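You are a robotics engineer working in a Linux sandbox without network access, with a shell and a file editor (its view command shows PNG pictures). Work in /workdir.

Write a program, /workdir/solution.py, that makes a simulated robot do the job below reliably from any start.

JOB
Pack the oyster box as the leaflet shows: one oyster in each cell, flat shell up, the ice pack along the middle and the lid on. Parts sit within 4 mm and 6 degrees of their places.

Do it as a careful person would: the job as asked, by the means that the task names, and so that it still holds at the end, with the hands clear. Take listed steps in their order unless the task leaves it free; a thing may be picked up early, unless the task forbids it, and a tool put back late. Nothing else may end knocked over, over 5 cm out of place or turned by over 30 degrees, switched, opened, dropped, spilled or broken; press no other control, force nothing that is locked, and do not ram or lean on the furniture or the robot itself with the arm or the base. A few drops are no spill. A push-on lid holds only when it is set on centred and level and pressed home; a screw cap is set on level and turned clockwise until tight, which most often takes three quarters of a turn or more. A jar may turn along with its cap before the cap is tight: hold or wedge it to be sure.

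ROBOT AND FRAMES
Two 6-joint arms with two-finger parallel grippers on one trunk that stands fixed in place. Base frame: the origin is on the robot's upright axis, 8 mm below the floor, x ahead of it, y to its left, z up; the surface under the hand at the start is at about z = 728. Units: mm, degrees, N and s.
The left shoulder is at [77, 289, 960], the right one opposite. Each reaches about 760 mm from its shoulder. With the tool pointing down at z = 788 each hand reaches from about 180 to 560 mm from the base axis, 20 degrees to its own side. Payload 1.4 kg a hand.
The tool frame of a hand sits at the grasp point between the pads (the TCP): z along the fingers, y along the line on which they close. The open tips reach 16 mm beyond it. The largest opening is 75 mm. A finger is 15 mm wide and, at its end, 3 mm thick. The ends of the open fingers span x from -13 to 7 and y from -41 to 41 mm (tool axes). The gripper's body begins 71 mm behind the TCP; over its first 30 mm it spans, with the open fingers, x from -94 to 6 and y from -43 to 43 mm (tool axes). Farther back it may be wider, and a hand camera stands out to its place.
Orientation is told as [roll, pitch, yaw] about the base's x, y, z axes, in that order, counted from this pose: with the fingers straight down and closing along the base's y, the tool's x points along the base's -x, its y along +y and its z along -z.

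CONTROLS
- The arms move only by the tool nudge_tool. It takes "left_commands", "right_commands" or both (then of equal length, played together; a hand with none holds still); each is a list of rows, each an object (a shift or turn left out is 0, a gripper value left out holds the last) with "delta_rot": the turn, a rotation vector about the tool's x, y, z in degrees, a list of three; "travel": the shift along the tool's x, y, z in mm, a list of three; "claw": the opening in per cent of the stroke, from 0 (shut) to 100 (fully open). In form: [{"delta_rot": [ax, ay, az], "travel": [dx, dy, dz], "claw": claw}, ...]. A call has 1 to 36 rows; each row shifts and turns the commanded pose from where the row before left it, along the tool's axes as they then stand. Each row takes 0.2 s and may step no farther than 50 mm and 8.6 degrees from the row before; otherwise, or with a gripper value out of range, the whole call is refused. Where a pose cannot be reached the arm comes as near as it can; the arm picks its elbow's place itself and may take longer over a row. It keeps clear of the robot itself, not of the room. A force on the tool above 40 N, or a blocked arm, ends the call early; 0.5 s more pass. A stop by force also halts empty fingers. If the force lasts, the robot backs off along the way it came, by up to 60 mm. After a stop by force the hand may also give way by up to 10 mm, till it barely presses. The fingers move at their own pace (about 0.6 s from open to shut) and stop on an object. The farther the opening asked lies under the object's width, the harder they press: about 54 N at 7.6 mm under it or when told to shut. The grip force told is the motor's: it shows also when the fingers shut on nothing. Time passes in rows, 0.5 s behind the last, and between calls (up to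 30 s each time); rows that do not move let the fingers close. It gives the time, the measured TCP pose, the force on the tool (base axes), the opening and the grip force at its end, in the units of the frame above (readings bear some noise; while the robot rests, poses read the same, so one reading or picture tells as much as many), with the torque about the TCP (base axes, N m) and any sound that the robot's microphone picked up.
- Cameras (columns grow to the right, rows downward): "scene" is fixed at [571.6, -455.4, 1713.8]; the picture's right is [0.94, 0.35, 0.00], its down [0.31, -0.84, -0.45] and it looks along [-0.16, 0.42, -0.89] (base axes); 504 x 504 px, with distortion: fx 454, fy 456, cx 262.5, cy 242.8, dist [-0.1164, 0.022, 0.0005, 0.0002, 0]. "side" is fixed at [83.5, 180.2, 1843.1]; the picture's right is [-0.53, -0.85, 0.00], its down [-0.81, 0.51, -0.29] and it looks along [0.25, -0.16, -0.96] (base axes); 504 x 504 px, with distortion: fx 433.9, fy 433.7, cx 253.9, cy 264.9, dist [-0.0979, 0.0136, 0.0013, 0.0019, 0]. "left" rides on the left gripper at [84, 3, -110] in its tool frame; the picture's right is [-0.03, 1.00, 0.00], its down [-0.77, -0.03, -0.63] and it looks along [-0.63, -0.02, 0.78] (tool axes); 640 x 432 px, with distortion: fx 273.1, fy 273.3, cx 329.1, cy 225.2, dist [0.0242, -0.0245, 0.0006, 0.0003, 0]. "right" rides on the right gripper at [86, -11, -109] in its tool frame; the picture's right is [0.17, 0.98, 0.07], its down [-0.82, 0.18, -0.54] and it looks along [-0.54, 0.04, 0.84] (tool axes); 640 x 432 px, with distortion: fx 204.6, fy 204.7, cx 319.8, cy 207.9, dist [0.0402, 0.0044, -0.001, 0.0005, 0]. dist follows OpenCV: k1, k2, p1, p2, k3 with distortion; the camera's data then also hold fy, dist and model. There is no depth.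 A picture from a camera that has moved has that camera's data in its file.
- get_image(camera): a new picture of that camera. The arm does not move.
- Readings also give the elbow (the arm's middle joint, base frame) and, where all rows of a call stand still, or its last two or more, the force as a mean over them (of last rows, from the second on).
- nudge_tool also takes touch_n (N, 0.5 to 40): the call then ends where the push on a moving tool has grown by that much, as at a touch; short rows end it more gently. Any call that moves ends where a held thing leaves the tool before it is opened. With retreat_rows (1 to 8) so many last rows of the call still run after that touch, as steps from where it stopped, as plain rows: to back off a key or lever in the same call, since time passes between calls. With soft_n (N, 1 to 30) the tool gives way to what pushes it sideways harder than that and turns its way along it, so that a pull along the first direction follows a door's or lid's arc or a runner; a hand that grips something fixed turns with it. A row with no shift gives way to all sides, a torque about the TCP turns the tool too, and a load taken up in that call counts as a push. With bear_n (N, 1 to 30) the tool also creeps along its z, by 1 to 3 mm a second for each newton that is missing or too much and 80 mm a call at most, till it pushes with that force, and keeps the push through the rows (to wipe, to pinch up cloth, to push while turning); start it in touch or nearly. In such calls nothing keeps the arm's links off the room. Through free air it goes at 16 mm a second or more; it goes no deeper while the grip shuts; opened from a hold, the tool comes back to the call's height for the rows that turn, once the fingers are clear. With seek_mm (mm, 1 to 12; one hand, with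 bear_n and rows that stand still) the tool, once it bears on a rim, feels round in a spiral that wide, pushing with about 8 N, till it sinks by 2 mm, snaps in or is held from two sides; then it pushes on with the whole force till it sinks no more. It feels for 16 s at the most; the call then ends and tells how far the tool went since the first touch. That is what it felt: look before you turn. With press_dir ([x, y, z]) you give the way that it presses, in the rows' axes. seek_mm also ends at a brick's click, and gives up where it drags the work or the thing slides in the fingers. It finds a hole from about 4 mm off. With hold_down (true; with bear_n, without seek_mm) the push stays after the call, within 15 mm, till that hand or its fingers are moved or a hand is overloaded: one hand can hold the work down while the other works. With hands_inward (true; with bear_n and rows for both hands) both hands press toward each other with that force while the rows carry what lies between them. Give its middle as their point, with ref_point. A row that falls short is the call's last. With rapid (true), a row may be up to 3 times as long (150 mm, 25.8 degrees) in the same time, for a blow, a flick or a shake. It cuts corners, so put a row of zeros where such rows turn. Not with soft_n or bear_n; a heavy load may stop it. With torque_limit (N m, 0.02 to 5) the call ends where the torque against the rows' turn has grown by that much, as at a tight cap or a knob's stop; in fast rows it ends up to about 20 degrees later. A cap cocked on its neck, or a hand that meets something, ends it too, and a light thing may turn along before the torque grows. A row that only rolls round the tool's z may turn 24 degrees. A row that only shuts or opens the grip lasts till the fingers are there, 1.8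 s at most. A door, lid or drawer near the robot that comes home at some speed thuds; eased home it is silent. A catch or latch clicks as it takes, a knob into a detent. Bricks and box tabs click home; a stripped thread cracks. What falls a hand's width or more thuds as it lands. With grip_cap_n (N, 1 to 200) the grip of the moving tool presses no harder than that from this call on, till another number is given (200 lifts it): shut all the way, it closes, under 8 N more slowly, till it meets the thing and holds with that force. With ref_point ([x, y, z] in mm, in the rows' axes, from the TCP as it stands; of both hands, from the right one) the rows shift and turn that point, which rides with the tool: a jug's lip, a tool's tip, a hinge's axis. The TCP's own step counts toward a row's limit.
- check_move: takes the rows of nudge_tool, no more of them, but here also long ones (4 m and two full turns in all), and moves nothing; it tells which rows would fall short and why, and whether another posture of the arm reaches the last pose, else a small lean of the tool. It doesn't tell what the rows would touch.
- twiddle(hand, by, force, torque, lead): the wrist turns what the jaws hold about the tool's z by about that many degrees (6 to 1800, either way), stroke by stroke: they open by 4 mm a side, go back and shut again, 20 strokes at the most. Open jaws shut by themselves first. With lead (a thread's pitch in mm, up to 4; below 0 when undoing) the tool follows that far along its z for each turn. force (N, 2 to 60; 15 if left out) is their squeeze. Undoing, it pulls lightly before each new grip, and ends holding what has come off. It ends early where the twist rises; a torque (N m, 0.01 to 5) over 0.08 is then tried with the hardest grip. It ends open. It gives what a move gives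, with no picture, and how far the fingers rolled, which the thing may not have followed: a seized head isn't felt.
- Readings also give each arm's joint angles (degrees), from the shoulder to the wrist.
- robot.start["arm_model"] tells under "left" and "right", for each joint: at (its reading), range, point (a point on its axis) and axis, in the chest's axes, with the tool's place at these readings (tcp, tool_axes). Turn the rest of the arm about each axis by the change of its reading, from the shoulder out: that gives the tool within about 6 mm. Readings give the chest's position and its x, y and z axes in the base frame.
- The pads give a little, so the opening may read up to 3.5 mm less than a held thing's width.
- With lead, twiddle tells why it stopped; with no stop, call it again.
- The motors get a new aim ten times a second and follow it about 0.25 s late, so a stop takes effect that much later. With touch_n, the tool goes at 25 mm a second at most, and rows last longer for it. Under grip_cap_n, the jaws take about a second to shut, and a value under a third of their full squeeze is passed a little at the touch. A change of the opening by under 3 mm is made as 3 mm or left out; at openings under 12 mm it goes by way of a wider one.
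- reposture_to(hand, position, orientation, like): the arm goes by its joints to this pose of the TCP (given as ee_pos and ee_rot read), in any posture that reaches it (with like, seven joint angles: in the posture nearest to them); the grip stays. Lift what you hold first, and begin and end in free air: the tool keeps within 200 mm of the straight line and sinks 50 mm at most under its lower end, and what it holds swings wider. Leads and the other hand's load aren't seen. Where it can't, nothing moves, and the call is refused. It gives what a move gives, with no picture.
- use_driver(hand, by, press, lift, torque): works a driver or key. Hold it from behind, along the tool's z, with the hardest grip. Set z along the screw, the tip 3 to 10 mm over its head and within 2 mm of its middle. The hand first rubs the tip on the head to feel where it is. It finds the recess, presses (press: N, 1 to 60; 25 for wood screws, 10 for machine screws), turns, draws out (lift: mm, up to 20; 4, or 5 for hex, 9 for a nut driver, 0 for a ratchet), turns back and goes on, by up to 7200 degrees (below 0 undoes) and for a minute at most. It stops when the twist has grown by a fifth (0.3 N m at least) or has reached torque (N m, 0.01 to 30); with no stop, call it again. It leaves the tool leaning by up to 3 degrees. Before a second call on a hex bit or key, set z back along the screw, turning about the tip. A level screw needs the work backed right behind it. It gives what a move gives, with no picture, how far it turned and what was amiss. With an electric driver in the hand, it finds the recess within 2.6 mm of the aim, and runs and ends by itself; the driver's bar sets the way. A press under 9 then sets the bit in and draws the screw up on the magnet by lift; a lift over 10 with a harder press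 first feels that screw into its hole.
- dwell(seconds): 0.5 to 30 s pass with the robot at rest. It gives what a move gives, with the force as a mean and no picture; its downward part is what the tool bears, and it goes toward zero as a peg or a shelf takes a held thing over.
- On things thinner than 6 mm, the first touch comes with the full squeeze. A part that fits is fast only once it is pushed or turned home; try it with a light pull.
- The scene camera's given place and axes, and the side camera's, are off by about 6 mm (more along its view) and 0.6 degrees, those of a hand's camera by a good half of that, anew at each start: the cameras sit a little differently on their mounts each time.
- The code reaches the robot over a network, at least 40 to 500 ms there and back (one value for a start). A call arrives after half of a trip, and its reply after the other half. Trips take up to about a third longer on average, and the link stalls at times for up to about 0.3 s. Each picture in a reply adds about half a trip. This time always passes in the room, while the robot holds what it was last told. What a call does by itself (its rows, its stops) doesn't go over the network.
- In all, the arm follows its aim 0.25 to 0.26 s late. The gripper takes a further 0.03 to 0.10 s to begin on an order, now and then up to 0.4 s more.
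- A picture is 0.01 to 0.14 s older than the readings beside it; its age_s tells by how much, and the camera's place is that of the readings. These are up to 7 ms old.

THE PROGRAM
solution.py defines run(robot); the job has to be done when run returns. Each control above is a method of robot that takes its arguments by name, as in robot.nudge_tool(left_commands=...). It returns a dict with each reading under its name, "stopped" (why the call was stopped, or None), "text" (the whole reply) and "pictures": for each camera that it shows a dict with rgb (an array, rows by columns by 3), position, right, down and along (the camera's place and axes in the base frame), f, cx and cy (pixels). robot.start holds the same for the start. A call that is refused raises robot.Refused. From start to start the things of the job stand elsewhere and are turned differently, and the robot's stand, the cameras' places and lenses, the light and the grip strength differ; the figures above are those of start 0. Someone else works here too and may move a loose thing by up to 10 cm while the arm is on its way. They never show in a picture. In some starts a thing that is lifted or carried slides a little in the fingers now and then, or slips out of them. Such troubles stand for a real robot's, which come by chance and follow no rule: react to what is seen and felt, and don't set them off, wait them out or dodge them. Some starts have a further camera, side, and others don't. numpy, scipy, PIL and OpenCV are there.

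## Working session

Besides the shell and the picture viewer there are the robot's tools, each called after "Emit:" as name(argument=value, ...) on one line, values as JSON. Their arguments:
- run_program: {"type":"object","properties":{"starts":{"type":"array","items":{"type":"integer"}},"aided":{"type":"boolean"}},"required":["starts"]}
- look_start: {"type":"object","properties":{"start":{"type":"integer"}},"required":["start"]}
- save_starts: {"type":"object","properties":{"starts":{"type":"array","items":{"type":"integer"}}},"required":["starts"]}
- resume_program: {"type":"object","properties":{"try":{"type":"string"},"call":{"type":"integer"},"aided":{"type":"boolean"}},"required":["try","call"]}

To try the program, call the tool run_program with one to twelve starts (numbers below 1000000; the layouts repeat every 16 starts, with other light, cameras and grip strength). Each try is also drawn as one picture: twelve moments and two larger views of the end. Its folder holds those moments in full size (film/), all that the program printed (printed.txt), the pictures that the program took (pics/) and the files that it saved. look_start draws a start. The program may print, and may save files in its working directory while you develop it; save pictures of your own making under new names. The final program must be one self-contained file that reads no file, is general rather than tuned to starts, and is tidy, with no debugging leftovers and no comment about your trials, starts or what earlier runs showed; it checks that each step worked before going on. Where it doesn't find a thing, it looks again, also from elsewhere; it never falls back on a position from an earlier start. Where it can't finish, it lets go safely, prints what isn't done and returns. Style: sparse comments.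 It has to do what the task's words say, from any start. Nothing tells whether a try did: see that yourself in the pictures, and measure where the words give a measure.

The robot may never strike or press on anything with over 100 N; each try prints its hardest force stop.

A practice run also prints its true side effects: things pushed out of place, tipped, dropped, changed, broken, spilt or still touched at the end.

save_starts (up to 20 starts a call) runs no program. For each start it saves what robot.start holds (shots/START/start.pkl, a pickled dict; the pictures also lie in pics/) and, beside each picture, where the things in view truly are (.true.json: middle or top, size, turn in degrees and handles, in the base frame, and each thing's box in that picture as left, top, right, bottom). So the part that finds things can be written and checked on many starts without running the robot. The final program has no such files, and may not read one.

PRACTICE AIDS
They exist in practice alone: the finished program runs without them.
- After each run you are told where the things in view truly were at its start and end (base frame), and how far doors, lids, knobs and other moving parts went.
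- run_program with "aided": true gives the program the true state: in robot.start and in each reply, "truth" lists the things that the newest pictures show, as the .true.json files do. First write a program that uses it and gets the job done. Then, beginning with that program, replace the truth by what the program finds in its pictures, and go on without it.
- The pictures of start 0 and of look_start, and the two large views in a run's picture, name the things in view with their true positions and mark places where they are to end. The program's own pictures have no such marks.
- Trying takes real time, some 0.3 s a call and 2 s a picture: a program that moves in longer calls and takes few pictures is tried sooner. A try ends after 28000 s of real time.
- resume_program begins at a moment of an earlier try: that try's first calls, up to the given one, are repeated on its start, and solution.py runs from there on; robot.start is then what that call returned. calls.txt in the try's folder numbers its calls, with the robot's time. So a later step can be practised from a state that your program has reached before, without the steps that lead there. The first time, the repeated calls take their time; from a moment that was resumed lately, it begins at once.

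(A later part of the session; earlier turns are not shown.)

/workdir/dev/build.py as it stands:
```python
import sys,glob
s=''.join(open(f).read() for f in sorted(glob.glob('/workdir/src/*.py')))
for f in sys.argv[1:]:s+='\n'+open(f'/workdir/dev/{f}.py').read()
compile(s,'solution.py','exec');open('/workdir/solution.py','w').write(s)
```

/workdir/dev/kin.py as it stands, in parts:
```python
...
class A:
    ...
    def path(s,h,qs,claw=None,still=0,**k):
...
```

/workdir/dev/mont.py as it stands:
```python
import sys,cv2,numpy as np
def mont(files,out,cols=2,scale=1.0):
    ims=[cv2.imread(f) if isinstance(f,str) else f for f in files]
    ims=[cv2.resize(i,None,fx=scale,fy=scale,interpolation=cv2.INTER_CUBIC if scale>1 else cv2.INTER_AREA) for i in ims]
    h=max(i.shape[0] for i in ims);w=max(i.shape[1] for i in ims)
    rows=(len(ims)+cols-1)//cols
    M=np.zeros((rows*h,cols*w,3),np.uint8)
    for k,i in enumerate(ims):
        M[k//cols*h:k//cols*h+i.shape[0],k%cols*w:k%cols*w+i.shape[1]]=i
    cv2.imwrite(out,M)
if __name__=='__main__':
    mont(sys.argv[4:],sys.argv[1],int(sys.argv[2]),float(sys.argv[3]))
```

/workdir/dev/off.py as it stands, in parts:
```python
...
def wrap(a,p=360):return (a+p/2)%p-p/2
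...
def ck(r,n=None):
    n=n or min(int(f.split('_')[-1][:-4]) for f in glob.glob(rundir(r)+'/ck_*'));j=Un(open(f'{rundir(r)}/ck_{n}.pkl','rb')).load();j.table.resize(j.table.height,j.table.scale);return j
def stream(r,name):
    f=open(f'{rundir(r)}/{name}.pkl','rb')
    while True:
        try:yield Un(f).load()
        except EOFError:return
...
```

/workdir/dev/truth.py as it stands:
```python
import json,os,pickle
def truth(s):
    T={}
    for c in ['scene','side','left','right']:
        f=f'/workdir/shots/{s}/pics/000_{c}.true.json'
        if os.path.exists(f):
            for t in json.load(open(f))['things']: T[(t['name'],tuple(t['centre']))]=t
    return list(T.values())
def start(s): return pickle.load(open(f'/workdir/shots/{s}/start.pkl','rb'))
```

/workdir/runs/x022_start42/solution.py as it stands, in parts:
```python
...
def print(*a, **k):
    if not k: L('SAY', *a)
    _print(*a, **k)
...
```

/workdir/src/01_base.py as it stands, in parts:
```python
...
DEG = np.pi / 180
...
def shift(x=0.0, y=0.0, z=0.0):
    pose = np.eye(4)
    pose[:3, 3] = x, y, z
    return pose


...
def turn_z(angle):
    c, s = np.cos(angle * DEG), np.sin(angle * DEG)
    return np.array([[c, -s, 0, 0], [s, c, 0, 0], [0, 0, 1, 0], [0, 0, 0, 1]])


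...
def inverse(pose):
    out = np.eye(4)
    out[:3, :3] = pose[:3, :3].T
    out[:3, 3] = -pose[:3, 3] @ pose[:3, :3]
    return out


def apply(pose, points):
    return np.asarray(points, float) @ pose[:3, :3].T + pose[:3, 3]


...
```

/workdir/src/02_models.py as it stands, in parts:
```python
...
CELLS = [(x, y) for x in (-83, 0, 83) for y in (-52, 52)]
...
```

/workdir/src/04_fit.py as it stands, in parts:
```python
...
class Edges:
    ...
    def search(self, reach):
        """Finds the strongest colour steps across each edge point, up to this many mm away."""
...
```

View /workdir/v/a.png

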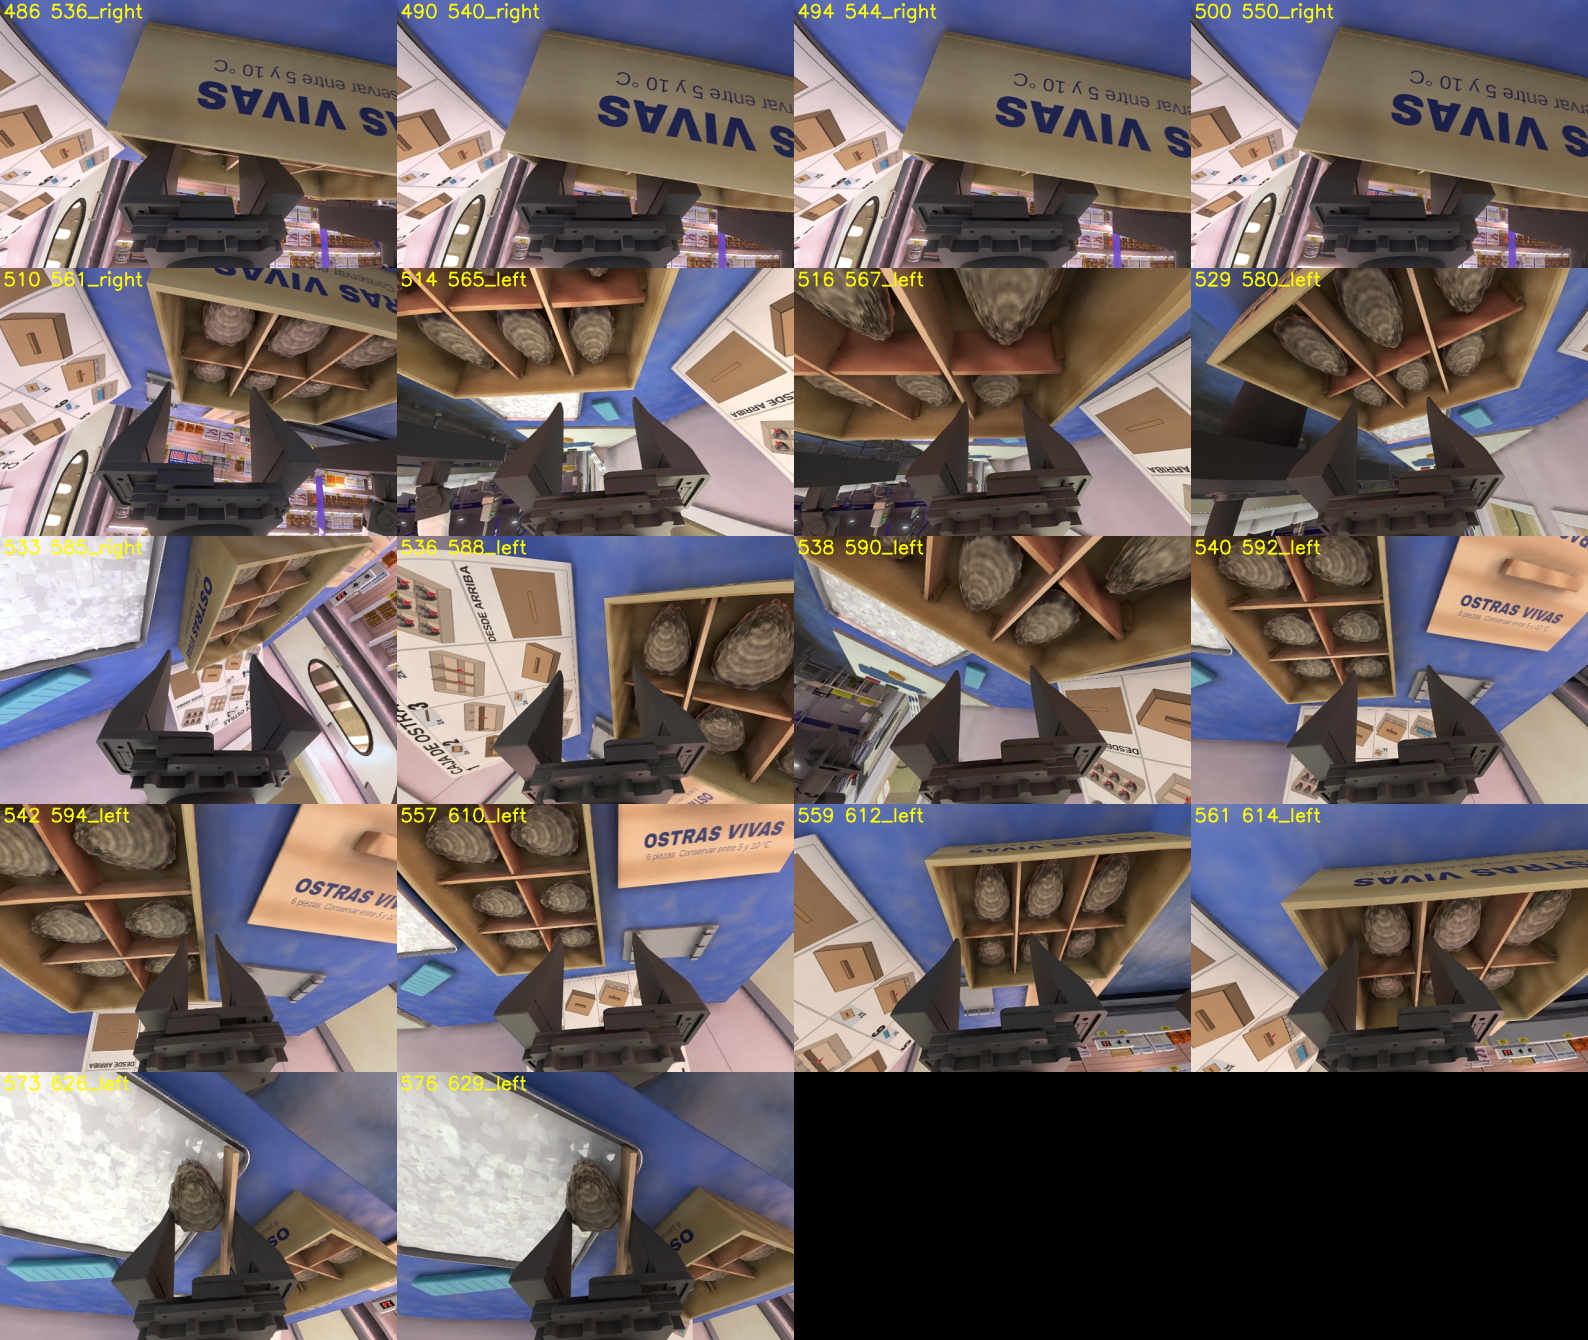

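```bash
cd /workdir; cp solution.py dev/old/solution_042.py; cp -r src dev/old/src_042; cat dev/res.py; cat dev/off.py; cat dev/x_1.py; sed -n 1,140p src/02_models.py; ls runs/037_start80; sed -n 88,145p src/08_plan.py
```

```text
"""residual of the calibrated kinematics for every picture of a run (features only)"""
from off import *
import json
def pics(r,j,lo=0,hi=9999):
    out=[]
    for f in sorted(glob.glob(rundir(r)+'/pics/*.png')):
        n,side=os.path.basename(f)[:-4].split('_');n=int(n)
        if side not in SHOULDER or not lo<=n<=hi or n==0:continue
        d=json.load(open(f[:-4]+'.json'));d['rgb']=cv2.imread(f)[...,::-1];v=View(d);a=j.arms[side=='right']
        v.q=backward(side,v.pose@inverse(a.stated_mount));v.arm=a;v.lag=a.lead(v.q,0);v.rgb=cv2.transform(v.rgb,a.gains);v.free=a.lens.free;v.n=n
        v.pose=true_links(side,a.errors,v.q,v.lag)[-1]@a.mount;out.append(v)
    return out
if __name__=='__main__':
    r=sys.argv[1];j=ck(r);V=pics(r,j);S=V[:35];X=[v for v in V if v.n>=int(sys.argv[2])][:int(sys.argv[3])]
    V=S+X;P0=[v.pose for v in V];M=matched_rays(V)
    for w in (30,20,12,8,4,2,1,1,1):
        A,b=feature_equations(V,M,w)
        now=np.concatenate([to_twist(inverse(p)@v.pose) for p,v in zip(P0,V)]);sp=np.r_[np.tile(np.repeat([.5,.1],3),len(S)),np.tile(np.repeat([10,4],3),len(X))]
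        d=np.linalg.solve(A+np.diag(sp**-2.),b-now/sp**2).reshape(-1,6)
        for v,t in zip(V,d):v.pose=v.pose@from_twist(t)
    for k,(v,p) in enumerate(zip(V,P0)):
        if k<35:continue
        t=to_twist(inverse(p)@v.pose);a=v.arm
        J=np.array([to_twist(inverse(p)@true_links(a.side,a.errors,v.q+.01*e,v.lag)[-1]@a.mount)*100 for e in np.eye(6)]).T
        W=np.repeat([.3,5],3);dq=np.linalg.solve((J.T*W**2)@J+np.eye(6)*.3,J.T*W**2@t)
        print(v.n,a.side[0],((M[0]==k)|(M[1]==k)).sum(),v.q.round(),'g',gravity_torque(v.q)[3:5],t.round(1),dq.round(1))
"""offline helpers: exec all of src, load surveys"""
import glob,pickle,sys,os,time,types
for _f in sorted(glob.glob('/workdir/src/*.py')):exec(compile(open(_f).read(),_f,'exec'))
np.set_printoptions(precision=2,suppress=True,linewidth=200)
from truth import start,truth
from mont import mont
def wrap(a,p=360):return (a+p/2)%p-p/2
def survey(s):
    D,st=pickle.load(open(glob.glob(f'/workdir/runs/00[78]_start{s}/survey.pkl')[0],'rb'))
    r=types.SimpleNamespace(start=st);arms=[Arm(r,h) for h in SHOULDER];V=[]
    for d in D:
        v=View.__new__(View);v.__dict__.update(d);v.arm=arms[d['arm']=='right'];V.append(v)
    return arms,V
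def draw(v,pts,sc=1,col=(0,255,0),im=None):
    if im is None:
        im=v.rgb[...,::-1].astype(np.uint8).copy();m=~v.free.repeat(4,0).repeat(4,1)[:im.shape[0],:im.shape[1]];im[m]=im[m]*.7+(0,0,40)
        im=cv2.resize(im,None,fx=sc,fy=sc,interpolation=cv2.INTER_CUBIC if sc>1 else cv2.INTER_AREA)
    if len(pts):
      px=v.project(pts)
      for p in px[np.abs(px).max(1)<2000]:cv2.circle(im,tuple(int(x) for x in((p+.5)*sc*16-8)),8,col,-1,cv2.LINE_AA,4)
    return im
def show(v,parts,sc=1):return draw(v,np.vstack([Edges(v,p,parts).points for p in parts]),sc)
def rect(v,T,xr,yr,res):
    X,Y=np.meshgrid(np.arange(xr[0],xr[1],res),np.arange(yr[1],yr[0],-res))
    px=v.project(apply(T,np.stack([X,Y,0*X],-1)));im=sample(v.rgb,px)[...,::-1].copy();im[~v.contains(px)]=0
    return im
def crop(v,part,scene,n=240,pad=1.25,dots=True):
    px=v.project(apply(part.pose,part.shape.corners));c=(px.max(0)+px.min(0))/2;sc=n/min(np.ptp(px,axis=0).max()*pad,700)
    M=np.array([[sc,0,n/2-sc*c[0]],[0,sc,n/2-sc*c[1]]]);im=cv2.warpAffine(draw(v,[]),M,(n,n),flags=cv2.INTER_CUBIC)
    if dots:
      for p in Edges(v,part,scene).pixels:cv2.circle(im,tuple(int(x) for x in(M@[*p,1])*16),10,(0,255,0),-1,cv2.LINE_AA,4)
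    return im
KIND={'oyster box':'box','cupped oyster':'oyster','box lid':'lid','divider block':'block'}
def true_parts(s):
    out={}
    for s2 in(s%16,s%16+16):
        for t in truth(s2):
            k=KIND.get(t['name'],t['name'])
            if not any(np.linalg.norm(p[:2,3]-t['centre'][:2])<8 for p in out.get(k,[])):out.setdefault(k,[]).append(shift(*t['centre'][:2],t['foot_top_z'][0])@turn_z(t['yaw']+(-90 if k=='oyster' else 0)))
            if k=='box':out['k']=(t['size'][0]+t['size'][1])/474
    return out
Solid.berth=0;Part.pattern=None;Part.shadow_top=-1
class Un(pickle.Unpickler):
    def find_class(s,m,n):return globals()[n] if m=='sol_dev' else super().find_class(m,n)
def rundir(r):return sorted(glob.glob(f'/workdir/runs/{r}' if '_' in str(r) else f'/workdir/runs/*_start{r}'))[-1]
def ck(r,n=None):
    n=n or min(int(f.split('_')[-1][:-4]) for f in glob.glob(rundir(r)+'/ck_*'));j=Un(open(f'{rundir(r)}/ck_{n}.pkl','rb')).load();j.table.resize(j.table.height,j.table.scale);return j
def stream(r,name):
    f=open(f'{rundir(r)}/{name}.pkl','rb')
    while True:
        try:yield Un(f).load()
        except EOFError:return
def aligns(r):
    for n,k,kind,a,b,V,sc,sp in stream(r,'aligns'):
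        for v in V:v.rgb=cv2.imdecode(v.rgb,1)[...,::-1].copy()
        yield n,Part(kind,k,a),Part(kind,k,b),V,[Part(x,k,p) for x,p in sc],sp
def _ss(s,d):s.__dict__.update(d);s.__dict__.setdefault('failed_grasps',())
Part.__setstate__=_ss
def tilt_of(p):return np.arccos(np.clip(p[2,2],-1,1))/DEG
Part.by_end=False
RESUME={}
def run(robot):
    key=round(robot.start['time_s'])
    job=begin(robot,RESUME.get(key))
    try:
        if key not in RESUME:job.persist(job.survey,3);job.attempt(job.prepare_box,3)
        elif len(RESUME[key])>2:job.recover()
        for step in STEPS:
            if step[0] in job.left_to_do:job.pack(*step)
    except Exception:P(_tb.format_exc())
    try:
        job.withdraw()
    except Exception:P(_tb.format_exc())
    L('END',job.left_to_do)


# ---------------------------------------------------------------- shapes of the robot and of the things

def mirrored(pieces, *axes):
    for axis in axes:
        pieces = pieces + [piece * np.where(np.arange(3) == axis, -1, 1) for piece in pieces]
    return pieces


def rod(a, b, radius):
    along = unit(np.subtract(b, a))
    first = unit(np.cross(along, np.eye(3)[np.abs(along).argmin()]))
    angles = (np.arange(8)[:, None] + 0.5) * np.pi / 4
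    ring = 1.05 * radius * (np.cos(angles) * first + np.sin(angles) * np.cross(along, first))
    return np.vstack([ring + a, ring + b])


def finger_pieces(gap, spare=0.0):
    sections = [[(5, 0, 14.8), (5, 2.8, 14.8), (-6.7, 0, 13.4), (-6.7, 2.8, 13.4)]]
    for z, back, inner, outer in ((-11, -24.6, 0, 6.7), (-47, -57.3, 2.2, 21.7), (-61, -67.3, 2.2, 25.8)):
        sections.append([(x, y, z) for x in (5.5, back - spare) for y in (inner, outer)])
    return mirrored([np.array(a + b) + (0, gap / 2, 0) for a, b in zip(sections, sections[1:])], 1)


@lru_cache(None)
def hand_shape(gap):
    return Shape(finger_pieces(gap, 6) + [
        prism([(6, -61), (6, -74), (-95, -74), (-95, -57), (-60, -46)], max(43, gap / 2 + 26)),
        cuboid((-94, 6), 43, (-101, -74)), rod((-44, 0, -101), (-44, 0, -195), 31)], 6)


@lru_cache(None)
def jaws_shape(gap):
    """The fingers and all that is between them."""
    pieces = finger_pieces(gap)
    return Shape([np.vstack(pair) for pair in zip(pieces[:3], pieces[3:])], 6)


def camera_shape(lens):
    return Shape([rod((-44, 0, -122), lens + (10, 0, -12), 9), cuboid(17, 16, 17) + lens + (8, 0, -11)], 8)


UPPER_ARM_SHAPE = Shape([rod((0, 0, 0), (0, 0, 264), 34), rod((0, -45, 264), (0, 45, 264), 36)], 12)
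FOREARM_SHAPE = Shape([rod((0, 0, 0), (70, 0, 60), 38), rod((50, 0, 60), (275, 0, 60), 34)], 12)
WRIST_SHAPE = Shape([rod((0, -36, 0), (0, 36, 0), 31), rod((0, 0, 0), (65, 0, -50), 30),
                     rod((30, 0, -74), (92, 0, -74), 31)], 12)
TOP_SHAPE = Shape([cuboid((0, 1400), 1200, (-100, 0))], 2000)

FLOOR, RIM, DIVIDER_TOP, LID_PLUG, LID_TOP = 6.0, 69.0, 46.0, 8.3, 11.8
BLOCK_PLATE, BLOCK_TOP, BLOCK_PITCH, ICE_LEVEL, PAN_RIM = 8.0, 20.3, 35.6, 10.3, 19.0
OYSTER_RIM, OYSTER_TOP = 19.7, 25.6
CELLS = [(x, y) for x in (-83, 0, 83) for y in (-52, 52)]


def box_pieces():
    wall = [(0, 0), (0, RIM), (-3.5, RIM), (-6, RIM - 2.5), (-6, 0)]
    rib = [(2.5, FLOOR), (8.5, FLOOR), (8.5, 41), (5.2, 41), (2.5, 37)]
    return ([cuboid(129, 108, (0, FLOOR))]
            + mirrored([prism(wall, 108) + (129, 0, 0)], 0)
            + mirrored([prism(wall, 129)[:, [1, 0, 2]] + (0, 108, 0)], 1)
            + mirrored([prism(rib, 3.5)[:, [1, 0, 2]] + (119.5, 0, 0)], 0, 1)
            + mirrored([piece + (41, 98.5, 0) for piece in mirrored([prism(rib, 3.5)], 0)], 0, 1))


def overturned(pose):
    return pose[..., 2, 2] < 0


def lies_on_side(pose):
    return 0 < pose[2, 2] < np.cos(45 * DEG)


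def on_flat_shell(scale):
    """The pose of an overturned oyster in the frame of one that lies properly."""
    return shift(z=OYSTER_TOP * scale) @ turn_x(180)


def on_side(scale, side):
    return shift(z=19.5 * scale) @ turn_x(-55 * side) @ turn_z(10 * side) @ shift(z=-OYSTER_TOP / 2 * scale)


def oyster_pieces():
    angles = np.arange(16) * np.pi / 8
    x, y = 41.3 * np.cos(angles), 24.8 * np.sin(angles) * (1 - 0.3 * np.cos(angles))
    rings = (0, 0.4), (8, 0.8), (OYSTER_RIM, 1), (OYSTER_TOP + 0.025 * x, 0.7)
    return [np.vstack([np.c_[x * size + 0.7, y * size - 0.1, z + 0 * x] for z, size in rings])]


PIECES = {
    "fingers": finger_pieces(STROKE),
    "box": box_pieces(),
    "long divider": [cuboid(122, 2, (0, 20)), cuboid(38.5, 2, (0, 40))] + mirrored([cuboid((43.5, 122), 2, (0, 40))], 0),
    "short divider": [cuboid(101, 2, (20, 40))] + mirrored([cuboid((2.5, 101), 2, (0, 40))], 0),
    "block": [cuboid(99.6, 46.8, (0, BLOCK_PLATE))]
             + mirrored([cuboid((67, 83), y, (BLOCK_PLATE, BLOCK_TOP)) for y in ((3, 32.6), (38.6, 46.8))], 0, 1),
    "dividers": [cuboid(105, 42, (0, 36))],
    "oyster": oyster_pieces(),
    "ice pack": [np.vstack([cuboid(82.5, 24.5, (2.5, 15.5)), cuboid(80, 27, (2.5, 15.5)), cuboid(80, 24.5, (0, 18))])],
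    "lid": [cuboid(122, 101, (0, LID_PLUG)), cuboid(129, 108, (LID_PLUG, LID_TOP)), cuboid(59.5, 7.7, (LID_TOP, 28.7))],
    "leaflet": [prism([(-110, 0), (110, 0), (68, 248)], 210)[:, [1, 0, 2]]],
}


def pan_pieces(x, y):
    return mirrored([cuboid((x - 8, x), y, (0, PAN_RIM))], 0) + mirrored([cuboid(x, (y - 8, y), (0, PAN_RIM))], 1)


@lru_cache(None)
def thing_shape(kind, scale):
    return Shape([piece * scale for piece in PIECES[kind]], {"leaflet": 10, "fingers": 2}.get(kind, 4))


class Solid:
    def __init__(self, shape, pose, berth=0.0):
        self.shape, self.pose, self.berth = shape, pose, berth

    @property
    def middle(self):
        return apply(self.pose, self.shape.middle)

    @property
    def corners(self):
        return apply(self.pose, self.shape.corners)

    def clearance(self, other, enough=30.0):
        """Roughly the distance between two solids; negative where they overlap."""
        least = enough
        if np.linalg.norm(self.middle - other.middle) < self.shape.radius + other.shape.radius + enough:
            for a, b in ((self, other), (other, self)):
                points = apply(inverse(b.pose) @ a.pose, a.shape.surface)
                points = points[np.all((points > b.shape.low - enough) & (points < b.shape.high + enough), 1)]
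                if len(points):
                    least = min(least, b.shape.distance(points).min())
        return least

    def overlaps(self, other):
        return self.clearance(other) < -4 or self.shape is other.shape and np.linalg.norm(self.middle - other.middle) < 15


calls.txt
ck_115.pkl
ck_147.pkl
ck_180.pkl
ck_80.pkl
film.png
follow.pkl
out.txt
printed.txt
solution.py
texts.txt
truth.pkl
views.pkl

    def things(self, *ignored):
        return self.table.without(*ignored) + [Solid(TOP_SHAPE, shift(z=self.table.height))]

    def obstacles(self, arm):
        other_arm = [Solid(solid.shape, solid.pose, 15) for solid in self.other(arm).solids()]
        return self.things(*[each.load for each in self.arms]) + other_arm

    def in_box(self, poses):
        return covers(self.table.the("box").corners, poses[..., :3, 3])

    def rise(self, poses):
        """How far a thing has to be lifted from there to be free."""
        over_rim = self.table.height + RIM * self.table.scale + 14 - poses[..., 2, 3] + OYSTER_TOP * overturned(poses)
        return np.maximum(30, self.in_box(poses) * over_rim)

    def headroom(self, part, hand):
        """How far above its hold on a part the open hand is clear of everything."""
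        tops = [other.corners[:, 2].max() for other in self.table.parts
                if other.kind != "leaflet" and covers(other.corners, hand[:3, 3], -65)]
        return max(self.rise(part.pose) + 12, max(tops, default=0) + 25 - hand[2, 3])

    def lift(self, arm):
        """The hand's pose at which the part that it has just gripped is well clear."""
        hand = arm.load.pose @ inverse(arm.held)
        poses = [arm.above(hand, self.rise(arm.load.pose) + more) for more in (0, 10, 20, 30)]
        return next((pose for pose in poses if room(arm, arm.solve(pose), self.obstacles(arm)) > 14), poses[-1])

    def lean(self, arm, goal):
        """The slight tilt of the held part at which the fingers have most room, and that room."""
        choices = []
        for roll, pitch in itertools.product(range(-4, 5, 2), range(-6, 7, 3)):
            lean = turn_x(roll) @ turn_y(pitch)
            hand = Solid(hand_shape(round(arm.gap + 6)), goal @ lean @ inverse(arm.held))
            space = min(hand.clearance(other, 3) for other in self.things(arm.load))
            reach = min(joint_room(arm.solve(hand.pose)), 4)
            choices.append((space + reach - 0.25 * np.hypot(roll, pitch), lean, space))
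        return max(choices, key=lambda choice: choice[0])[1:]

    def route(self, arm, goal, gap=None):
        """Waypoints on a free way to these joint angles."""
        scene, start = self.obstacles(arm), arm.angles
        at_ends = min(room(arm, start, scene), room(arm, goal, scene, gap))

        @lru_cache(None)
        def free(a, b, margin):
            path = np.linspace(a, b, int(np.max(np.abs(np.subtract(b, a)) / (2.5, 2.5, 3, 5, 5, 10))) + 2)
            return all(room(arm, q, scene, gap) > margin for q in path[1:])

        def lifted(q, angle):
            return [np.clip(q + (0, -angle, 0, angle, 0, 0), JOINT_LOW, JOINT_HIGH)] * (angle > 0)

        drawn_in = np.r_[(start[0] + goal[0]) / 2, 0, 100, 75, (start[4:] + goal[4:]) / 2]
        outward = [arm.solve(shift(x, 0, z) @ arm.pose) for x, z in ((30, 0), (70, 0), (70, 20), (120, 0), (120, 30))]
        ways_out = [[]] + [[q] for q in outward if joint_room(q) > 0]
        for margin, clear, middle, (first, last) in itertools.product(
                (at_ends - 3, min(at_ends, 7) - 3), ways_out, ([], [drawn_in], [arm.home]),
                sorted(itertools.product((0, 6, 14, 26), repeat=2), key=sum)):
```

```bash
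cd /workdir/dev; python3 build.py hooks x_1
```

```text
(no output)
```

Emit:
run_program(starts=[97,89], aided=true)

```text
start 97: the program ran to its end; ended at 1466 s after 622 calls; force stops 0; side effects: none; picture: runs/043_start97/film.png
truly, at the start (base frame, mm): oyster box middle [472.0, 80.0, 755.0], turned -178.0 degrees; long divider middle [629.0, 352.0, 748.0], turned -104.0 degrees; short divider middle [666.0, 343.0, 748.0], turned 76.0 degrees; short divider middle [702.0, 333.0, 748.0], turned 76.0 degrees; cupped oyster middle [429.0, -122.0, 743.0], turned -162.0 degrees; cupped oyster middle [411.0, -224.0, 743.0], turned -82.0 degrees; cupped oyster middle [389.0, -297.0, 743.0], turned -66.0 degrees; cupped oyster middle [330.0, -128.0, 743.0], turned -102.0 degrees; cupped oyster middle [307.0, -205.0, 743.0], turned 81.0 degrees; cupped oyster middle [277.0, -294.0, 743.0], turned -83.0 degrees; ice pack middle [571.0, -294.0, 728.0], turned -74.0 degrees; box lid middle [467.0, 395.0, 734.0], turned -103.0 degrees; ice pan middle [364.0, -206.0, 728.0], turned -102.0 degrees
truly, at the end (base frame, mm): oyster box middle [471.0, 82.0, 755.0], turned -179.0 degrees; long divider middle [471.0, 83.0, 745.0], turned -179.0 degrees; short divider middle [428.0, 82.0, 745.0], turned -89.0 degrees; short divider middle [514.0, 83.0, 745.0], turned -89.0 degrees; cupped oyster middle [473.0, 27.0, 738.0], turned -1.0 degrees; cupped oyster middle [560.0, 29.0, 738.0], turned 1.0 degrees; cupped oyster middle [384.0, 137.0, 738.0], turned 1.0 degrees; cupped oyster middle [558.0, 139.0, 738.0], turned 0.0 degrees; cupped oyster middle [470.0, 139.0, 738.0], turned 1.0 degrees; cupped oyster middle [383.0, 25.0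, 738.0], turned -1.0 degrees; ice pack middle [470.0, 83.0, 775.0], turned 1.0 degrees; box lid middle [472.0, 83.0, 798.0], turned -179.0 degrees; ice pan middle [364.0, -206.0, 728.0], turned -102.0 degrees; yellow gift tin middle [301.0, -831.0, 729.0], turned -71.0 degrees

start 89: the program ran to its end; ended at 1259 s after 466 calls; force stops 0; side effects: none; picture: runs/043_start89/film.png
truly, at the start (base frame, mm): oyster box middle [326.0, 128.0, 745.0], turned -178.0 degrees; long divider middle [408.0, 474.0, 739.0], turned -68.0 degrees; short divider middle [440.0, 487.0, 739.0], turned 112.0 degrees; short divider middle [472.0, 500.0, 739.0], turned 112.0 degrees; cupped oyster middle [358.0, -93.0, 734.0], turned 72.0 degrees; cupped oyster middle [355.0, -183.0, 734.0], turned 14.0 degrees; cupped oyster middle [361.0, -269.0, 734.0], turned -97.0 degrees; cupped oyster middle [218.0, -121.0, 734.0], turned -101.0 degrees; cupped oyster middle [197.0, -209.0, 734.0], turned 110.0 degrees; cupped oyster middle [210.0, -290.0, 734.0], turned 77.0 degrees; ice pack middle [470.0, -206.0, 721.0], turned -93.0 degrees; box lid middle [252.0, 387.0, 727.0], turned -84.0 degrees; ice pan middle [279.0, -191.0, 721.0], turned -90.0 degrees; leaflet middle [617.0, 122.0, 836.0], turned -89.0 degrees; divider block middle [440.0, 487.0, 722.0], turned -68.0 degrees
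truly, at the end (base frame, mm): oyster box middle [319.0, 133.0, 745.0], turned -177.0 degrees; long divider middle [320.0, 133.0, 736.0], turned -177.0 degrees; short divider middle [280.0, 131.0, 736.0], turned -87.0 degrees; short divider middle [358.0, 135.0, 736.0], turned -87.0 degrees; cupped oyster middle [401.0, 88.0, 730.0], turned 5.0 degrees; cupped oyster middle [242.0, 78.0, 730.0], turned 3.0 degrees; cupped oyster middle [323.0, 84.0, 730.0], turned 3.0 degrees; cupped oyster middle [395.0, 187.0, 730.0], turned 4.0 degrees; ice pack middle [319.0, 130.0, 764.0], turned -177.0 degrees; box lid middle [320.0, 132.0, 785.0], turned -177.0 degrees; divider block middle [440.0, 489.0, 722.0], turned -69.0 degrees; yellow gift tin middle [299.0, -729.0, 723.0], turned -56.0 degrees; ice pan middle [279.0, -191.0, 721.0], turned -90.0 degrees
```

```bash
cd /workdir/dev; export OMP_NUM_THREADS=1 OPENBLAS_NUM_THREADS=1; cp old/solution_042.py ../solution.py; cat tr.py | head -40; python3 - <<'E'
from off import *
T=list(stream('043_start89','truth'))
print(len(T));print(T[-1][0]);[print(t) for t in T[-1][1]]
E
grep -E "GRIP|RELEASE|MISFIT|SAY" ../runs/043_start89/out.txt | awk '!s[$0]++' | cut -c1-120 | tail -42
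```

```text
from off import *
r=sys.argv[1];a,b=int(sys.argv[2]),int(sys.argv[3]);last={}
for n,T in stream(r,'truth'):
    if a<=n<=b:
        o=[]
        for t in T:
            if any(w in t['name'] for w in sys.argv[4:]):
                s='%s%s y%.0f z%s'%(t['name'][:9],[round(x) for x in t['centre']],t['yaw'],[round(x) for x in t['foot_top_z']])
                if s not in last:o.append(s)
                last[s]=1
        if o:print(n,' | '.join(o).replace(', ',','))
150
464
{'name': 'oyster box', 'centre': [319.0, 133.0, 745.0], 'size': [248.0, 207.0, 66.0], 'yaw': -177.0, 'tilt': 0, 'foot_top_z': [712.0, 778.0]}
{'name': 'long divider', 'centre': [320.0, 133.0, 736.0], 'size': [234.0, 4.0, 38.0], 'yaw': -177.0, 'tilt': 0, 'foot_top_z': [717.0, 755.0]}
{'name': 'short divider', 'centre': [280.0, 131.0, 736.0], 'size': [194.0, 4.0, 38.0], 'yaw': -87.0, 'tilt': 1, 'foot_top_z': [717.0, 755.0]}
{'name': 'short divider', 'centre': [358.0, 135.0, 736.0], 'size': [194.0, 4.0, 38.0], 'yaw': -87.0, 'tilt': 0, 'foot_top_z': [717.0, 755.0]}
{'name': 'cupped oyster', 'centre': [401.0, 88.0, 730.0], 'size': [50.0, 79.0, 25.0], 'yaw': 5.0, 'tilt': 0, 'foot_top_z': [717.0, 742.0]}
{'name': 'cupped oyster', 'centre': [242.0, 78.0, 730.0], 'size': [50.0, 79.0, 25.0], 'yaw': 3.0, 'tilt': 0, 'foot_top_z': [717.0, 742.0]}
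{'name': 'cupped oyster', 'centre': [323.0, 84.0, 730.0], 'size': [50.0, 79.0, 25.0], 'yaw': 3.0, 'tilt': 0, 'foot_top_z': [717.0, 742.0]}
{'name': 'cupped oyster', 'centre': [395.0, 187.0, 730.0], 'size': [50.0, 79.0, 25.0], 'yaw': 4.0, 'tilt': 0, 'foot_top_z': [717.0, 742.0]}
{'name': 'cupped oyster', 'centre': [238.0, 179.0, 730.0], 'size': [50.0, 79.0, 25.0], 'yaw': 3.0, 'tilt': 0, 'foot_top_z': [717.0, 742.0]}
{'name': 'cupped oyster', 'centre': [317.0, 184.0, 730.0], 'size': [50.0, 79.0, 25.0], 'yaw': 4.0, 'tilt': 0, 'foot_top_z': [717.0, 742.0]}
{'name': 'ice pack', 'centre': [319.0, 130.0, 764.0], 'size': [158.0, 52.0, 17.0], 'yaw': -177.0, 'tilt': 0, 'foot_top_z': [755.0, 773.0]}
{'name': 'box lid', 'centre': [320.0, 132.0, 785.0], 'size': [248.0, 207.0, 29.0], 'yaw': -177.0, 'tilt': 0, 'foot_top_z': [771.0, 799.0]}
{'name': 'ice pan', 'centre': [279.0, -191.0, 721.0], 'size': [271.0, 250.0, 17.0], 'yaw': -90.0, 'tilt': 0, 'foot_top_z': [712.0, 729.0]}
{'name': 'leaflet', 'centre': [617.0, 122.0, 836.0], 'size': [420.0, 219.0, 248.0], 'yaw': -89.0, 'tilt': 0, 'foot_top_z': [712.0, 961.0]}
{'name': 'divider block', 'centre': [440.0, 489.0, 722.0], 'size': [192.0, 90.0, 20.0], 'yaw': -69.0, 'tilt': 0, 'foot_top_z': [712.0, 732.0]}
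273 t773  MISFIT 0.35 oyster [-0.1 -1.4 -0.1  0.  -0.1  0.8]
273 t773  MISFIT 0.23 oyster [-0.6 -0.7 -0.3 -0.1  0.1  1.1]
273 t773  GRIP right oyster [ 355. -184.  722.] x-8 p-5 r4 to [245.  78. 717.]
294 t830   RELEASE [ 0.6 -1.1 -0.3 -0.7 -0.3 -0.1]
299 t840  MISFIT 0.25 oyster [-0.4  0.9 -0.2 -0.  -0.1 -0.5]
299 t840  MISFIT 0.35 oyster [-0.1 -1.4 -0.1  0.  -0.1  0.8]
299 t840  MISFIT 0.23 oyster [-0.6 -0.7 -0.3 -0.1  0.1  1.1]
299 t840  MISFIT 0.25 oyster [ 1.  -0.1 -0.2 -0.  -0.1 -0.4]
299 t840  GRIP right oyster [ 197. -209.  722.] x-8 p25 r-8 to [ 300. -240.  722.]
315 t888   RELEASE [ 0.2  1.1  0.   0.  -0.3  0. ]
320 t896  MISFIT 0.25 oyster [-0.4  0.9 -0.2 -0.  -0.1 -0.5]
320 t896  MISFIT 0.35 oyster [-0.1 -1.4 -0.1  0.  -0.1  0.8]
320 t896  MISFIT 0.23 oyster [-0.6 -0.7 -0.3 -0.1  0.1  1.1]
320 t896  MISFIT 0.25 oyster [ 1.  -0.1 -0.2 -0.  -0.1 -0.4]
320 t896  GRIP right oyster [ 300. -240.  722.] x-8 p-15 r4 to [236. 179. 717.]
339 t947   RELEASE [ 0.5  0.3  1.7 -0.4  0.  -0.5]
344 t957  MISFIT 0.25 oyster [-0.4  0.9 -0.2 -0.  -0.1 -0.5]
344 t957  MISFIT 0.35 oyster [-0.1 -1.4 -0.1  0.  -0.1  0.8]
344 t957  MISFIT 0.23 oyster [-0.6 -0.7 -0.3 -0.1  0.1  1.1]
344 t957  MISFIT 0.25 oyster [ 1.  -0.1 -0.2 -0.  -0.1 -0.4]
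344 t957  MISFIT 0.48 oyster [-0.3  1.9 -0.3  0.1 -0.3 -0.7]
344 t957  GRIP right oyster [ 211. -291.  722.] x-8 p20 r0 to [ 280. -120.  722.]
360 t1006   RELEASE [-0.3  0.5  0.6  0.2  0.1  0.3]
365 t1014  MISFIT 0.25 oyster [-0.4  0.9 -0.2 -0.  -0.1 -0.5]
365 t1014  MISFIT 0.35 oyster [-0.1 -1.4 -0.1  0.  -0.1  0.8]
365 t1014  MISFIT 0.23 oyster [-0.6 -0.7 -0.3 -0.1  0.1  1.1]
365 t1014  MISFIT 0.25 oyster [ 1.  -0.1 -0.2 -0.  -0.1 -0.4]
365 t1014  MISFIT 0.48 oyster [-0.3  1.9 -0.3  0.1 -0.3 -0.7]
365 t1014  GRIP left oyster [ 281. -120.  722.] x-8 p-5 r0 to [315. 184. 718.]
382 t1063   RELEASE [-0.3  1.  -1.2  0.  -0.2  0.2]
387 t1073  MISFIT 0.25 oyster [-0.4  0.9 -0.2 -0.  -0.1 -0.5]
387 t1073  MISFIT 0.35 oyster [-0.1 -1.4 -0.1  0.  -0.1  0.8]
387 t1073  MISFIT 0.23 oyster [-0.6 -0.7 -0.3 -0.1  0.1  1.1]
387 t1073  MISFIT 0.25 oyster [ 1.  -0.1 -0.2 -0.  -0.1 -0.4]
387 t1073  MISFIT 0.41 oyster [-1.5  0.6 -0.2  0.1 -0.   0.2]
387 t1073  MISFIT 0.48 oyster [-0.3  1.9 -0.3  0.1 -0.3 -0.7]
387 t1073  GRIP right ice pack [ 471. -206.  712.] x0 p-15 r0 to [320. 132. 756.]
421 t1148   RELEASE [-0.1 -0.8  0.2 -0.3 -0.6  0.2]
427 t1157  MISFIT 0.20 ice pack [-0.1 -0.7  0.4  0.2  0.   0.2]
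427 t1157  GRIP left lid [252. 387. 712.] x0 p0 r4 to [319. 132. 768.]
458 t1238   RELEASE [ 1.2 -1.4 -0.  -0.3 -0.2 -0.2]
464 t1245  MISFIT 0.42 lid [ 1.  -1.4  0.1 -0.1  0.  -0.2]
```

```bash
cd /workdir/dev; export OMP_NUM_THREADS=1 OPENBLAS_NUM_THREADS=1; cat > ends.py <<'E'
from off import *
def errs(T):
    B=[t for t in T if t['name']=='oyster box']
    if not B:return {}
    b=B[0];k=(b['size'][0]+b['size'][1])/474
    C=[t for t in T if t['name'] in('oyster box','long divider')];c=np.mean([t['centre'][:2] for t in C],0)
    F=inverse(shift(*c)@turn_z(b['yaw']));out={}
    for t in T:
        p=apply(F,t['centre'])[:2]
        if abs(p).max()>110:continue
        if 'cupped' in t['name'] and abs(t['foot_top_z'][0]-b['foot_top_z'][0]-6)<2:
            i=np.argmin(np.linalg.norm(np.array(CELLS)*k-p,axis=1));e=p-np.array(CELLS[i])*k
            out[i]=np.r_[e*np.sign(np.cos((t['yaw']-b['yaw'])*DEG)),e*np.sign(CELLS[i]),wrap(t['yaw']-b['yaw'],180)]
        if t['name'] in('ice pack','box lid'):out[t['name']]=np.r_[p,np.array(t['centre'][:2])-c,wrap(t['yaw']-b['yaw'],180)]
    return out
O=[];I=[]
for d in sorted(sum((glob.glob(f'/workdir/runs/{r}_*') for r in sys.argv[1:]),[])):
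    r=os.path.basename(d)
    if not os.path.exists(d+'/truth.pkl'):continue
    E=[errs(T) for n,T in stream(r,'truth')]
    if not E or 'box lid' not in E[-1]:continue
    m={k:np.mean([e[k] for e in E[-9:] if k in e] or [np.zeros(5)*np.nan],0) for k in [*range(6),'ice pack']}
    O+=[m[i] for i in range(6)];I.append(m['ice pack'])
    print(r,np.array([np.hypot(*m[i][:2]) for i in range(6)]).round(1),'ice',m['ice pack'].round(1))
print(np.nanmean(O,0),np.nanstd(O,0));print(np.mean(I,0),np.std(I,0))
E
python3 ends.py 02[6-9] 03? 043
```

```text
031_start64 [1.8 2.1 1.  0.2 2.1 2.3] ice [ 0.7  0.2 -0.7  0.   0. ]
043_start89 [1.5 1.  1.2 1.9 1.3 1.1] ice [ 0.7  3.  -0.5 -3.   0. ]
043_start97 [0.8 0.9 1.9 1.4 1.8 2.2] ice [ 1.  -0.5 -1.   0.5  0. ]
[ 0.09  0.49 -0.1   0.63 -0.17] [0.89 1.19 0.75 1.13 0.96]
[ 0.78  0.88 -0.74 -0.83  0.  ] [0.15 1.51 0.2  1.55 0.  ]
```

```bash
cd /workdir/dev; export OMP_NUM_THREADS=1 OPENBLAS_NUM_THREADS=1; cat > ev.py <<'E'
"""stdin lines: start k | box x y yaw | long x y | oysters x y yaw ... | ice x y yaw | lid x y yaw"""
import sys,numpy as np
np.set_printoptions(precision=1,suppress=True,linewidth=200)
C=np.array([(x,y) for x in(-83,0,83) for y in(-52,52)]);A=[];I=[]
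for l in sys.stdin:
    f=[np.array(s.split(),float) for s in l.split('|')]
    if len(f)<6:continue
    (s,),b,sd,o,i,d=f;sd=sd.reshape(-1,2);c=b[:2] if len(sd)<2 else (b[:2]+sd.mean(0))/2;k=np.linalg.norm(sd-c,axis=1).mean()/41
    a=np.radians(b[2]);R=np.array([[np.cos(a),-np.sin(a)],[np.sin(a),np.cos(a)]]);o=o.reshape(-1,3);p=(o[:,:2]-c)@R
    j=[np.linalg.norm(C*k-x,axis=1).argmin() for x in p];e=p-C[j]*k;w=lambda y:(y-b[2]+90)%180-90
    A+=list(np.c_[e*np.sign(np.cos(np.radians(o[:,2:]-b[2]))),e*np.sign(C[j])]);I.append(np.r_[i[:2]-c,(i[:2]-c)@R*np.sign(np.cos(np.radians(i[2]-b[2])))])
    print(int(s),'k%.2f'%k,'oysters',np.linalg.norm(e,axis=1),'turn',abs(w(o[:,2])).max(),'ice %.1f'%np.linalg.norm(i[:2]-c),I[-1],w(i[2]),'lid %.1f'%np.linalg.norm(d[:2]-c),w(d[2]))
print(np.mean(A,0),np.std(A,0),np.mean(I,0),np.std(I,0))
E
python3 ev.py <<'E'
89|323 135 -177|284 133 362 137|406 91 5 240 180 4 246 79 2 326 86 3|321 134 -177|323 135 -177
90|457 52 -16|421 63 494 41|519 -15 163 369 26 165 443 5 164 396 120 163 469 99 167 545 75 164|457 51 164|458 53 164
91|448 76 -97.5|453 117 443 34|500 70 -98 487 -14 -97 395 82 -97 510 153 -97 383 0 -96 405 167 -98|447 77 -98|447 76 82
92|355 240 -88|354 279 357 201|401 321 93 304 239 92 309 159 93 408 163 91 402 241 93 302 317 93|357 238 92|355 240 92
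93|320 245 10|281 238|389 306 9 328 198 10 250 183 9 311 294 10 405 212 10 232 281 8|319 242 -170|319 246 -170
94|443 112 -139|411 84 475 140|476 74 41 343 97 41 413 16 40 408 152 41 473 208 41 541 129 42|440 111 -139|443 113 -139
95|321 241 -164.5|358 251|307 289 15 383 311 17 259 173 13 233 268 14|319 241 16|321 241 -165
96|392 97 167|433 88 352 106|461 27 166 380 45 165 297 65 168 402 147 166 485 127 166 324 168 167|390 97 167|392 97 167
98|410 130 -91|409 90 411 170|457 47 -92 359 131 -91 462 211 -91 460 129 -92 360 212 -90 358 50 -90|410 127 -91|410 130 89
E
```

```text
89 k0.95 oysters [2.  1.5 2.5 0.6] turn 2.0 ice 2.2 [-2.  -1.   2.   0.9] 0.0 lid 0.0 0.0
90 k0.93 oysters [1.2 1.1 1.1 0.5 1.7 2.2] turn 3.0 ice 1.0 [-0.2 -1.  -0.   1. ] 0.0 lid 1.2 0.0
91 k1.02 oysters [1.3 2.7 0.8 1.6 1.9 1.5] turn 1.5 ice 1.6 [-1.   1.2 -1.1 -1.2] -0.5 lid 1.0 -0.5
92 k0.95 oysters [1.  1.9 0.6 0.6 2.8 1. ] turn 1.0 ice 2.7 [ 1.8 -2.  -2.1 -1.7] 0.0 lid 0.2 0.0
93 k0.97 oysters [2.7 2.6 1.4 0.6 3.7 0.5] turn 2.0 ice 3.2 [-1.  -3.   1.5  2.8] 0.0 lid 1.4 0.0
94 k1.04 oysters [3.6 0.8 1.2 0.8 1.2 2.6] turn 1.0 ice 3.2 [-3.  -1.   2.9 -1.2] 0.0 lid 1.0 0.0
95 k0.93 oysters [1.5 2.4 0.5 0.9] turn 2.5 ice 2.0 [-2.   0.  -1.9  0.5] 0.5 lid 0.0 -0.5
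96 k1.01 oysters [1.3 0.8 1.6 2.4 2.5 1.9] turn 2.0 ice 2.2 [-2.2  0.   2.2  0.5] 0.0 lid 0.2 0.0
98 k0.98 oysters [2.6 0.3 0.9 0.7 0.7 0.2] turn 1.0 ice 3.0 [ 0.  -3.   3.   0.1] 0.0 lid 0.0 0.0
[-0.   0.3 -0.  -0.4] [0.9 1.5 0.8 1.4] [-1.1 -1.1  0.7  0.2] [1.4 1.3 1.9 1.3]
```

```bash
cd /workdir/dev; export OMP_NUM_THREADS=1 OPENBLAS_NUM_THREADS=1; sed -n 230p ../runs/043_start89/texts.txt | cut -c1-900; python3 - <<'E'
from off import *
import re
for d in sorted(glob.glob('/workdir/runs/03[2789]_*')+glob.glob('/workdir/runs/04[13]_*')):
    r=os.path.basename(d)
    try:k=ck(r).table.scale
    except Exception as e:continue
    out=[];prev={'left':0,'right':0}
    for l in open(d+'/texts.txt'):
        for s in prev:
            g=re.search(s+r'_finger_gap: ([-\d.]+)',l);f=re.search(s+r'_gripper_force: ([-\d.]+)',l)
            if g and f:
                g,f=float(g[1]),float(f[1])
                if f>20 and prev[s]<10 and g>35:out.append('%s%.1f'%(s[0],g-51.5*k))
                prev[s]=f
    print(r,'%.3f'%k,' '.join(out))
E
```

```text
230 nudge_tool {'right_commands': 29} real 17.7 time_s: 670.7 | left_ee_pos: [318.4, 479.2, 989.8] | left_ee_rot: [-0.1, -9.7, 34.8] | left_contact_force: [-0.8, -1.2, -1.4] | left_ft_torque: [0.05, 0.01, -0.02] | left_finger_gap: 75.0 | left_gripper_force: 0.1 | left_joint angles: [-34.8, 9.9, 0.0, 90.7, 69.7, 89.9, 0.0] | left_elbow: [114.1, 337.1, 1220.1] | right_ee_pos: [228.6, -129.7, 796.7] | right_ee_rot: [-5.6, 23.6, -18.1] | right_contact_force: [1.1, 0.8, -0.4] | right_ft_torque: [-0.05, 0.06, 0.01] | right_finger_gap: 74.6 | right_gripper_force: 0.0 | right_joint angles: [29.0, 33.2, 0.0, 116.3, 51.1, 76.9, 43.6] | right_elbow: [204.1, -220.1, 1181.0] | right joints allow a turn about the tool's z of: [70.0, -170.0] |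 chest position: [-0.0, 0.0, 959.9] | chest axes: [[1.0, 0.0, 0.0], [0.0, 1.0, 0.0], [0.0, 0.0, 1.0]]
037_start79 0.946 
037_start80 1.012 l-1.3 r-1.1 l-1.3 l-1.3 r-1.3 l-1.3 r-1.1 l-1.3 r2.4
037_start81 1.050 r-0.7 r-1.1 l-1.1 r-1.1 l-1.1 l-1.1 r-0.7 l-1.1 r-1.1 l-1.1 r2.9
037_start82 0.979 r-1.2 l-1.6 r-1.6 r-1.6 r-1.6 l-1.2 r-1.6 l-1.6 r2.4 r2.0 r2.0
037_start83 0.976 l-0.6 l-0.6 l-0.6 l-1.0 l-0.6 l-0.6 l2.0 l2.7 r2.0 l2.0
037_start84 0.997 l-1.1 l4.8
037_start85 0.935 l-1.0 l-0.9 l-1.1 l-1.0 l-1.0 r-0.9 l-1.0 r-0.9 l-1.1 r1.7 l1.8
037_start86 0.924 r-1.0 l-1.0 r-1.0 r-1.0 l-1.0 l-1.0 l-1.0 l-1.0 r-1.0 r-1.0 l-1.0 r1.8
037_start87 1.052 l-1.4 l-1.2 l-1.2 r-1.4 r-1.4 l-1.9 r-1.2 l-1.2 l-1.4 l-1.2 r2.2 r2.2 l2.2
037_start88 0.940 r-1.6 r-1.4 l-1.4 r-1.6 r-1.2 l-1.6 r-1.6 l-1.6 r2.2
038_start64 1.012 r-1.3 r-1.0 r-1.3
038_start66 1.002 r-1.6 r-1.2 r-1.2 r-1.2 r-1.2 l2.0 l-1.2 l-1.2 r-1.2 r-1.6
038_start79 0.946 l-1.2 l-1.2 l-1.0 l-1.2 r-1.2 r-1.2 l-1.2 l-0.8 l-1.2 r-0.8 l-0.8 l-1.2 r3.0 r2.7
038_start84 0.997 l-1.0 l-1.0 l-1.0 r-1.0 l-1.0 r-1.0 r-1.0 l-1.0 l-1.0
039_start64 1.012 l-1.3 l-1.3 l-1.3
041_start84 0.997 r-1.0 l-1.0
043_start89 0.963 l-1.1 r-1.0 r-1.0 l-1.1 r-1.2 r-1.0 r-1.1 r-1.0 l-1.0 r1.8
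043_start97 1.049 r-1.0 r-1.0 l-1.0 l-1.2 r-0.7 r-0.7 l-0.7 r-1.0 r-1.2 l-1.0 r2.4
```

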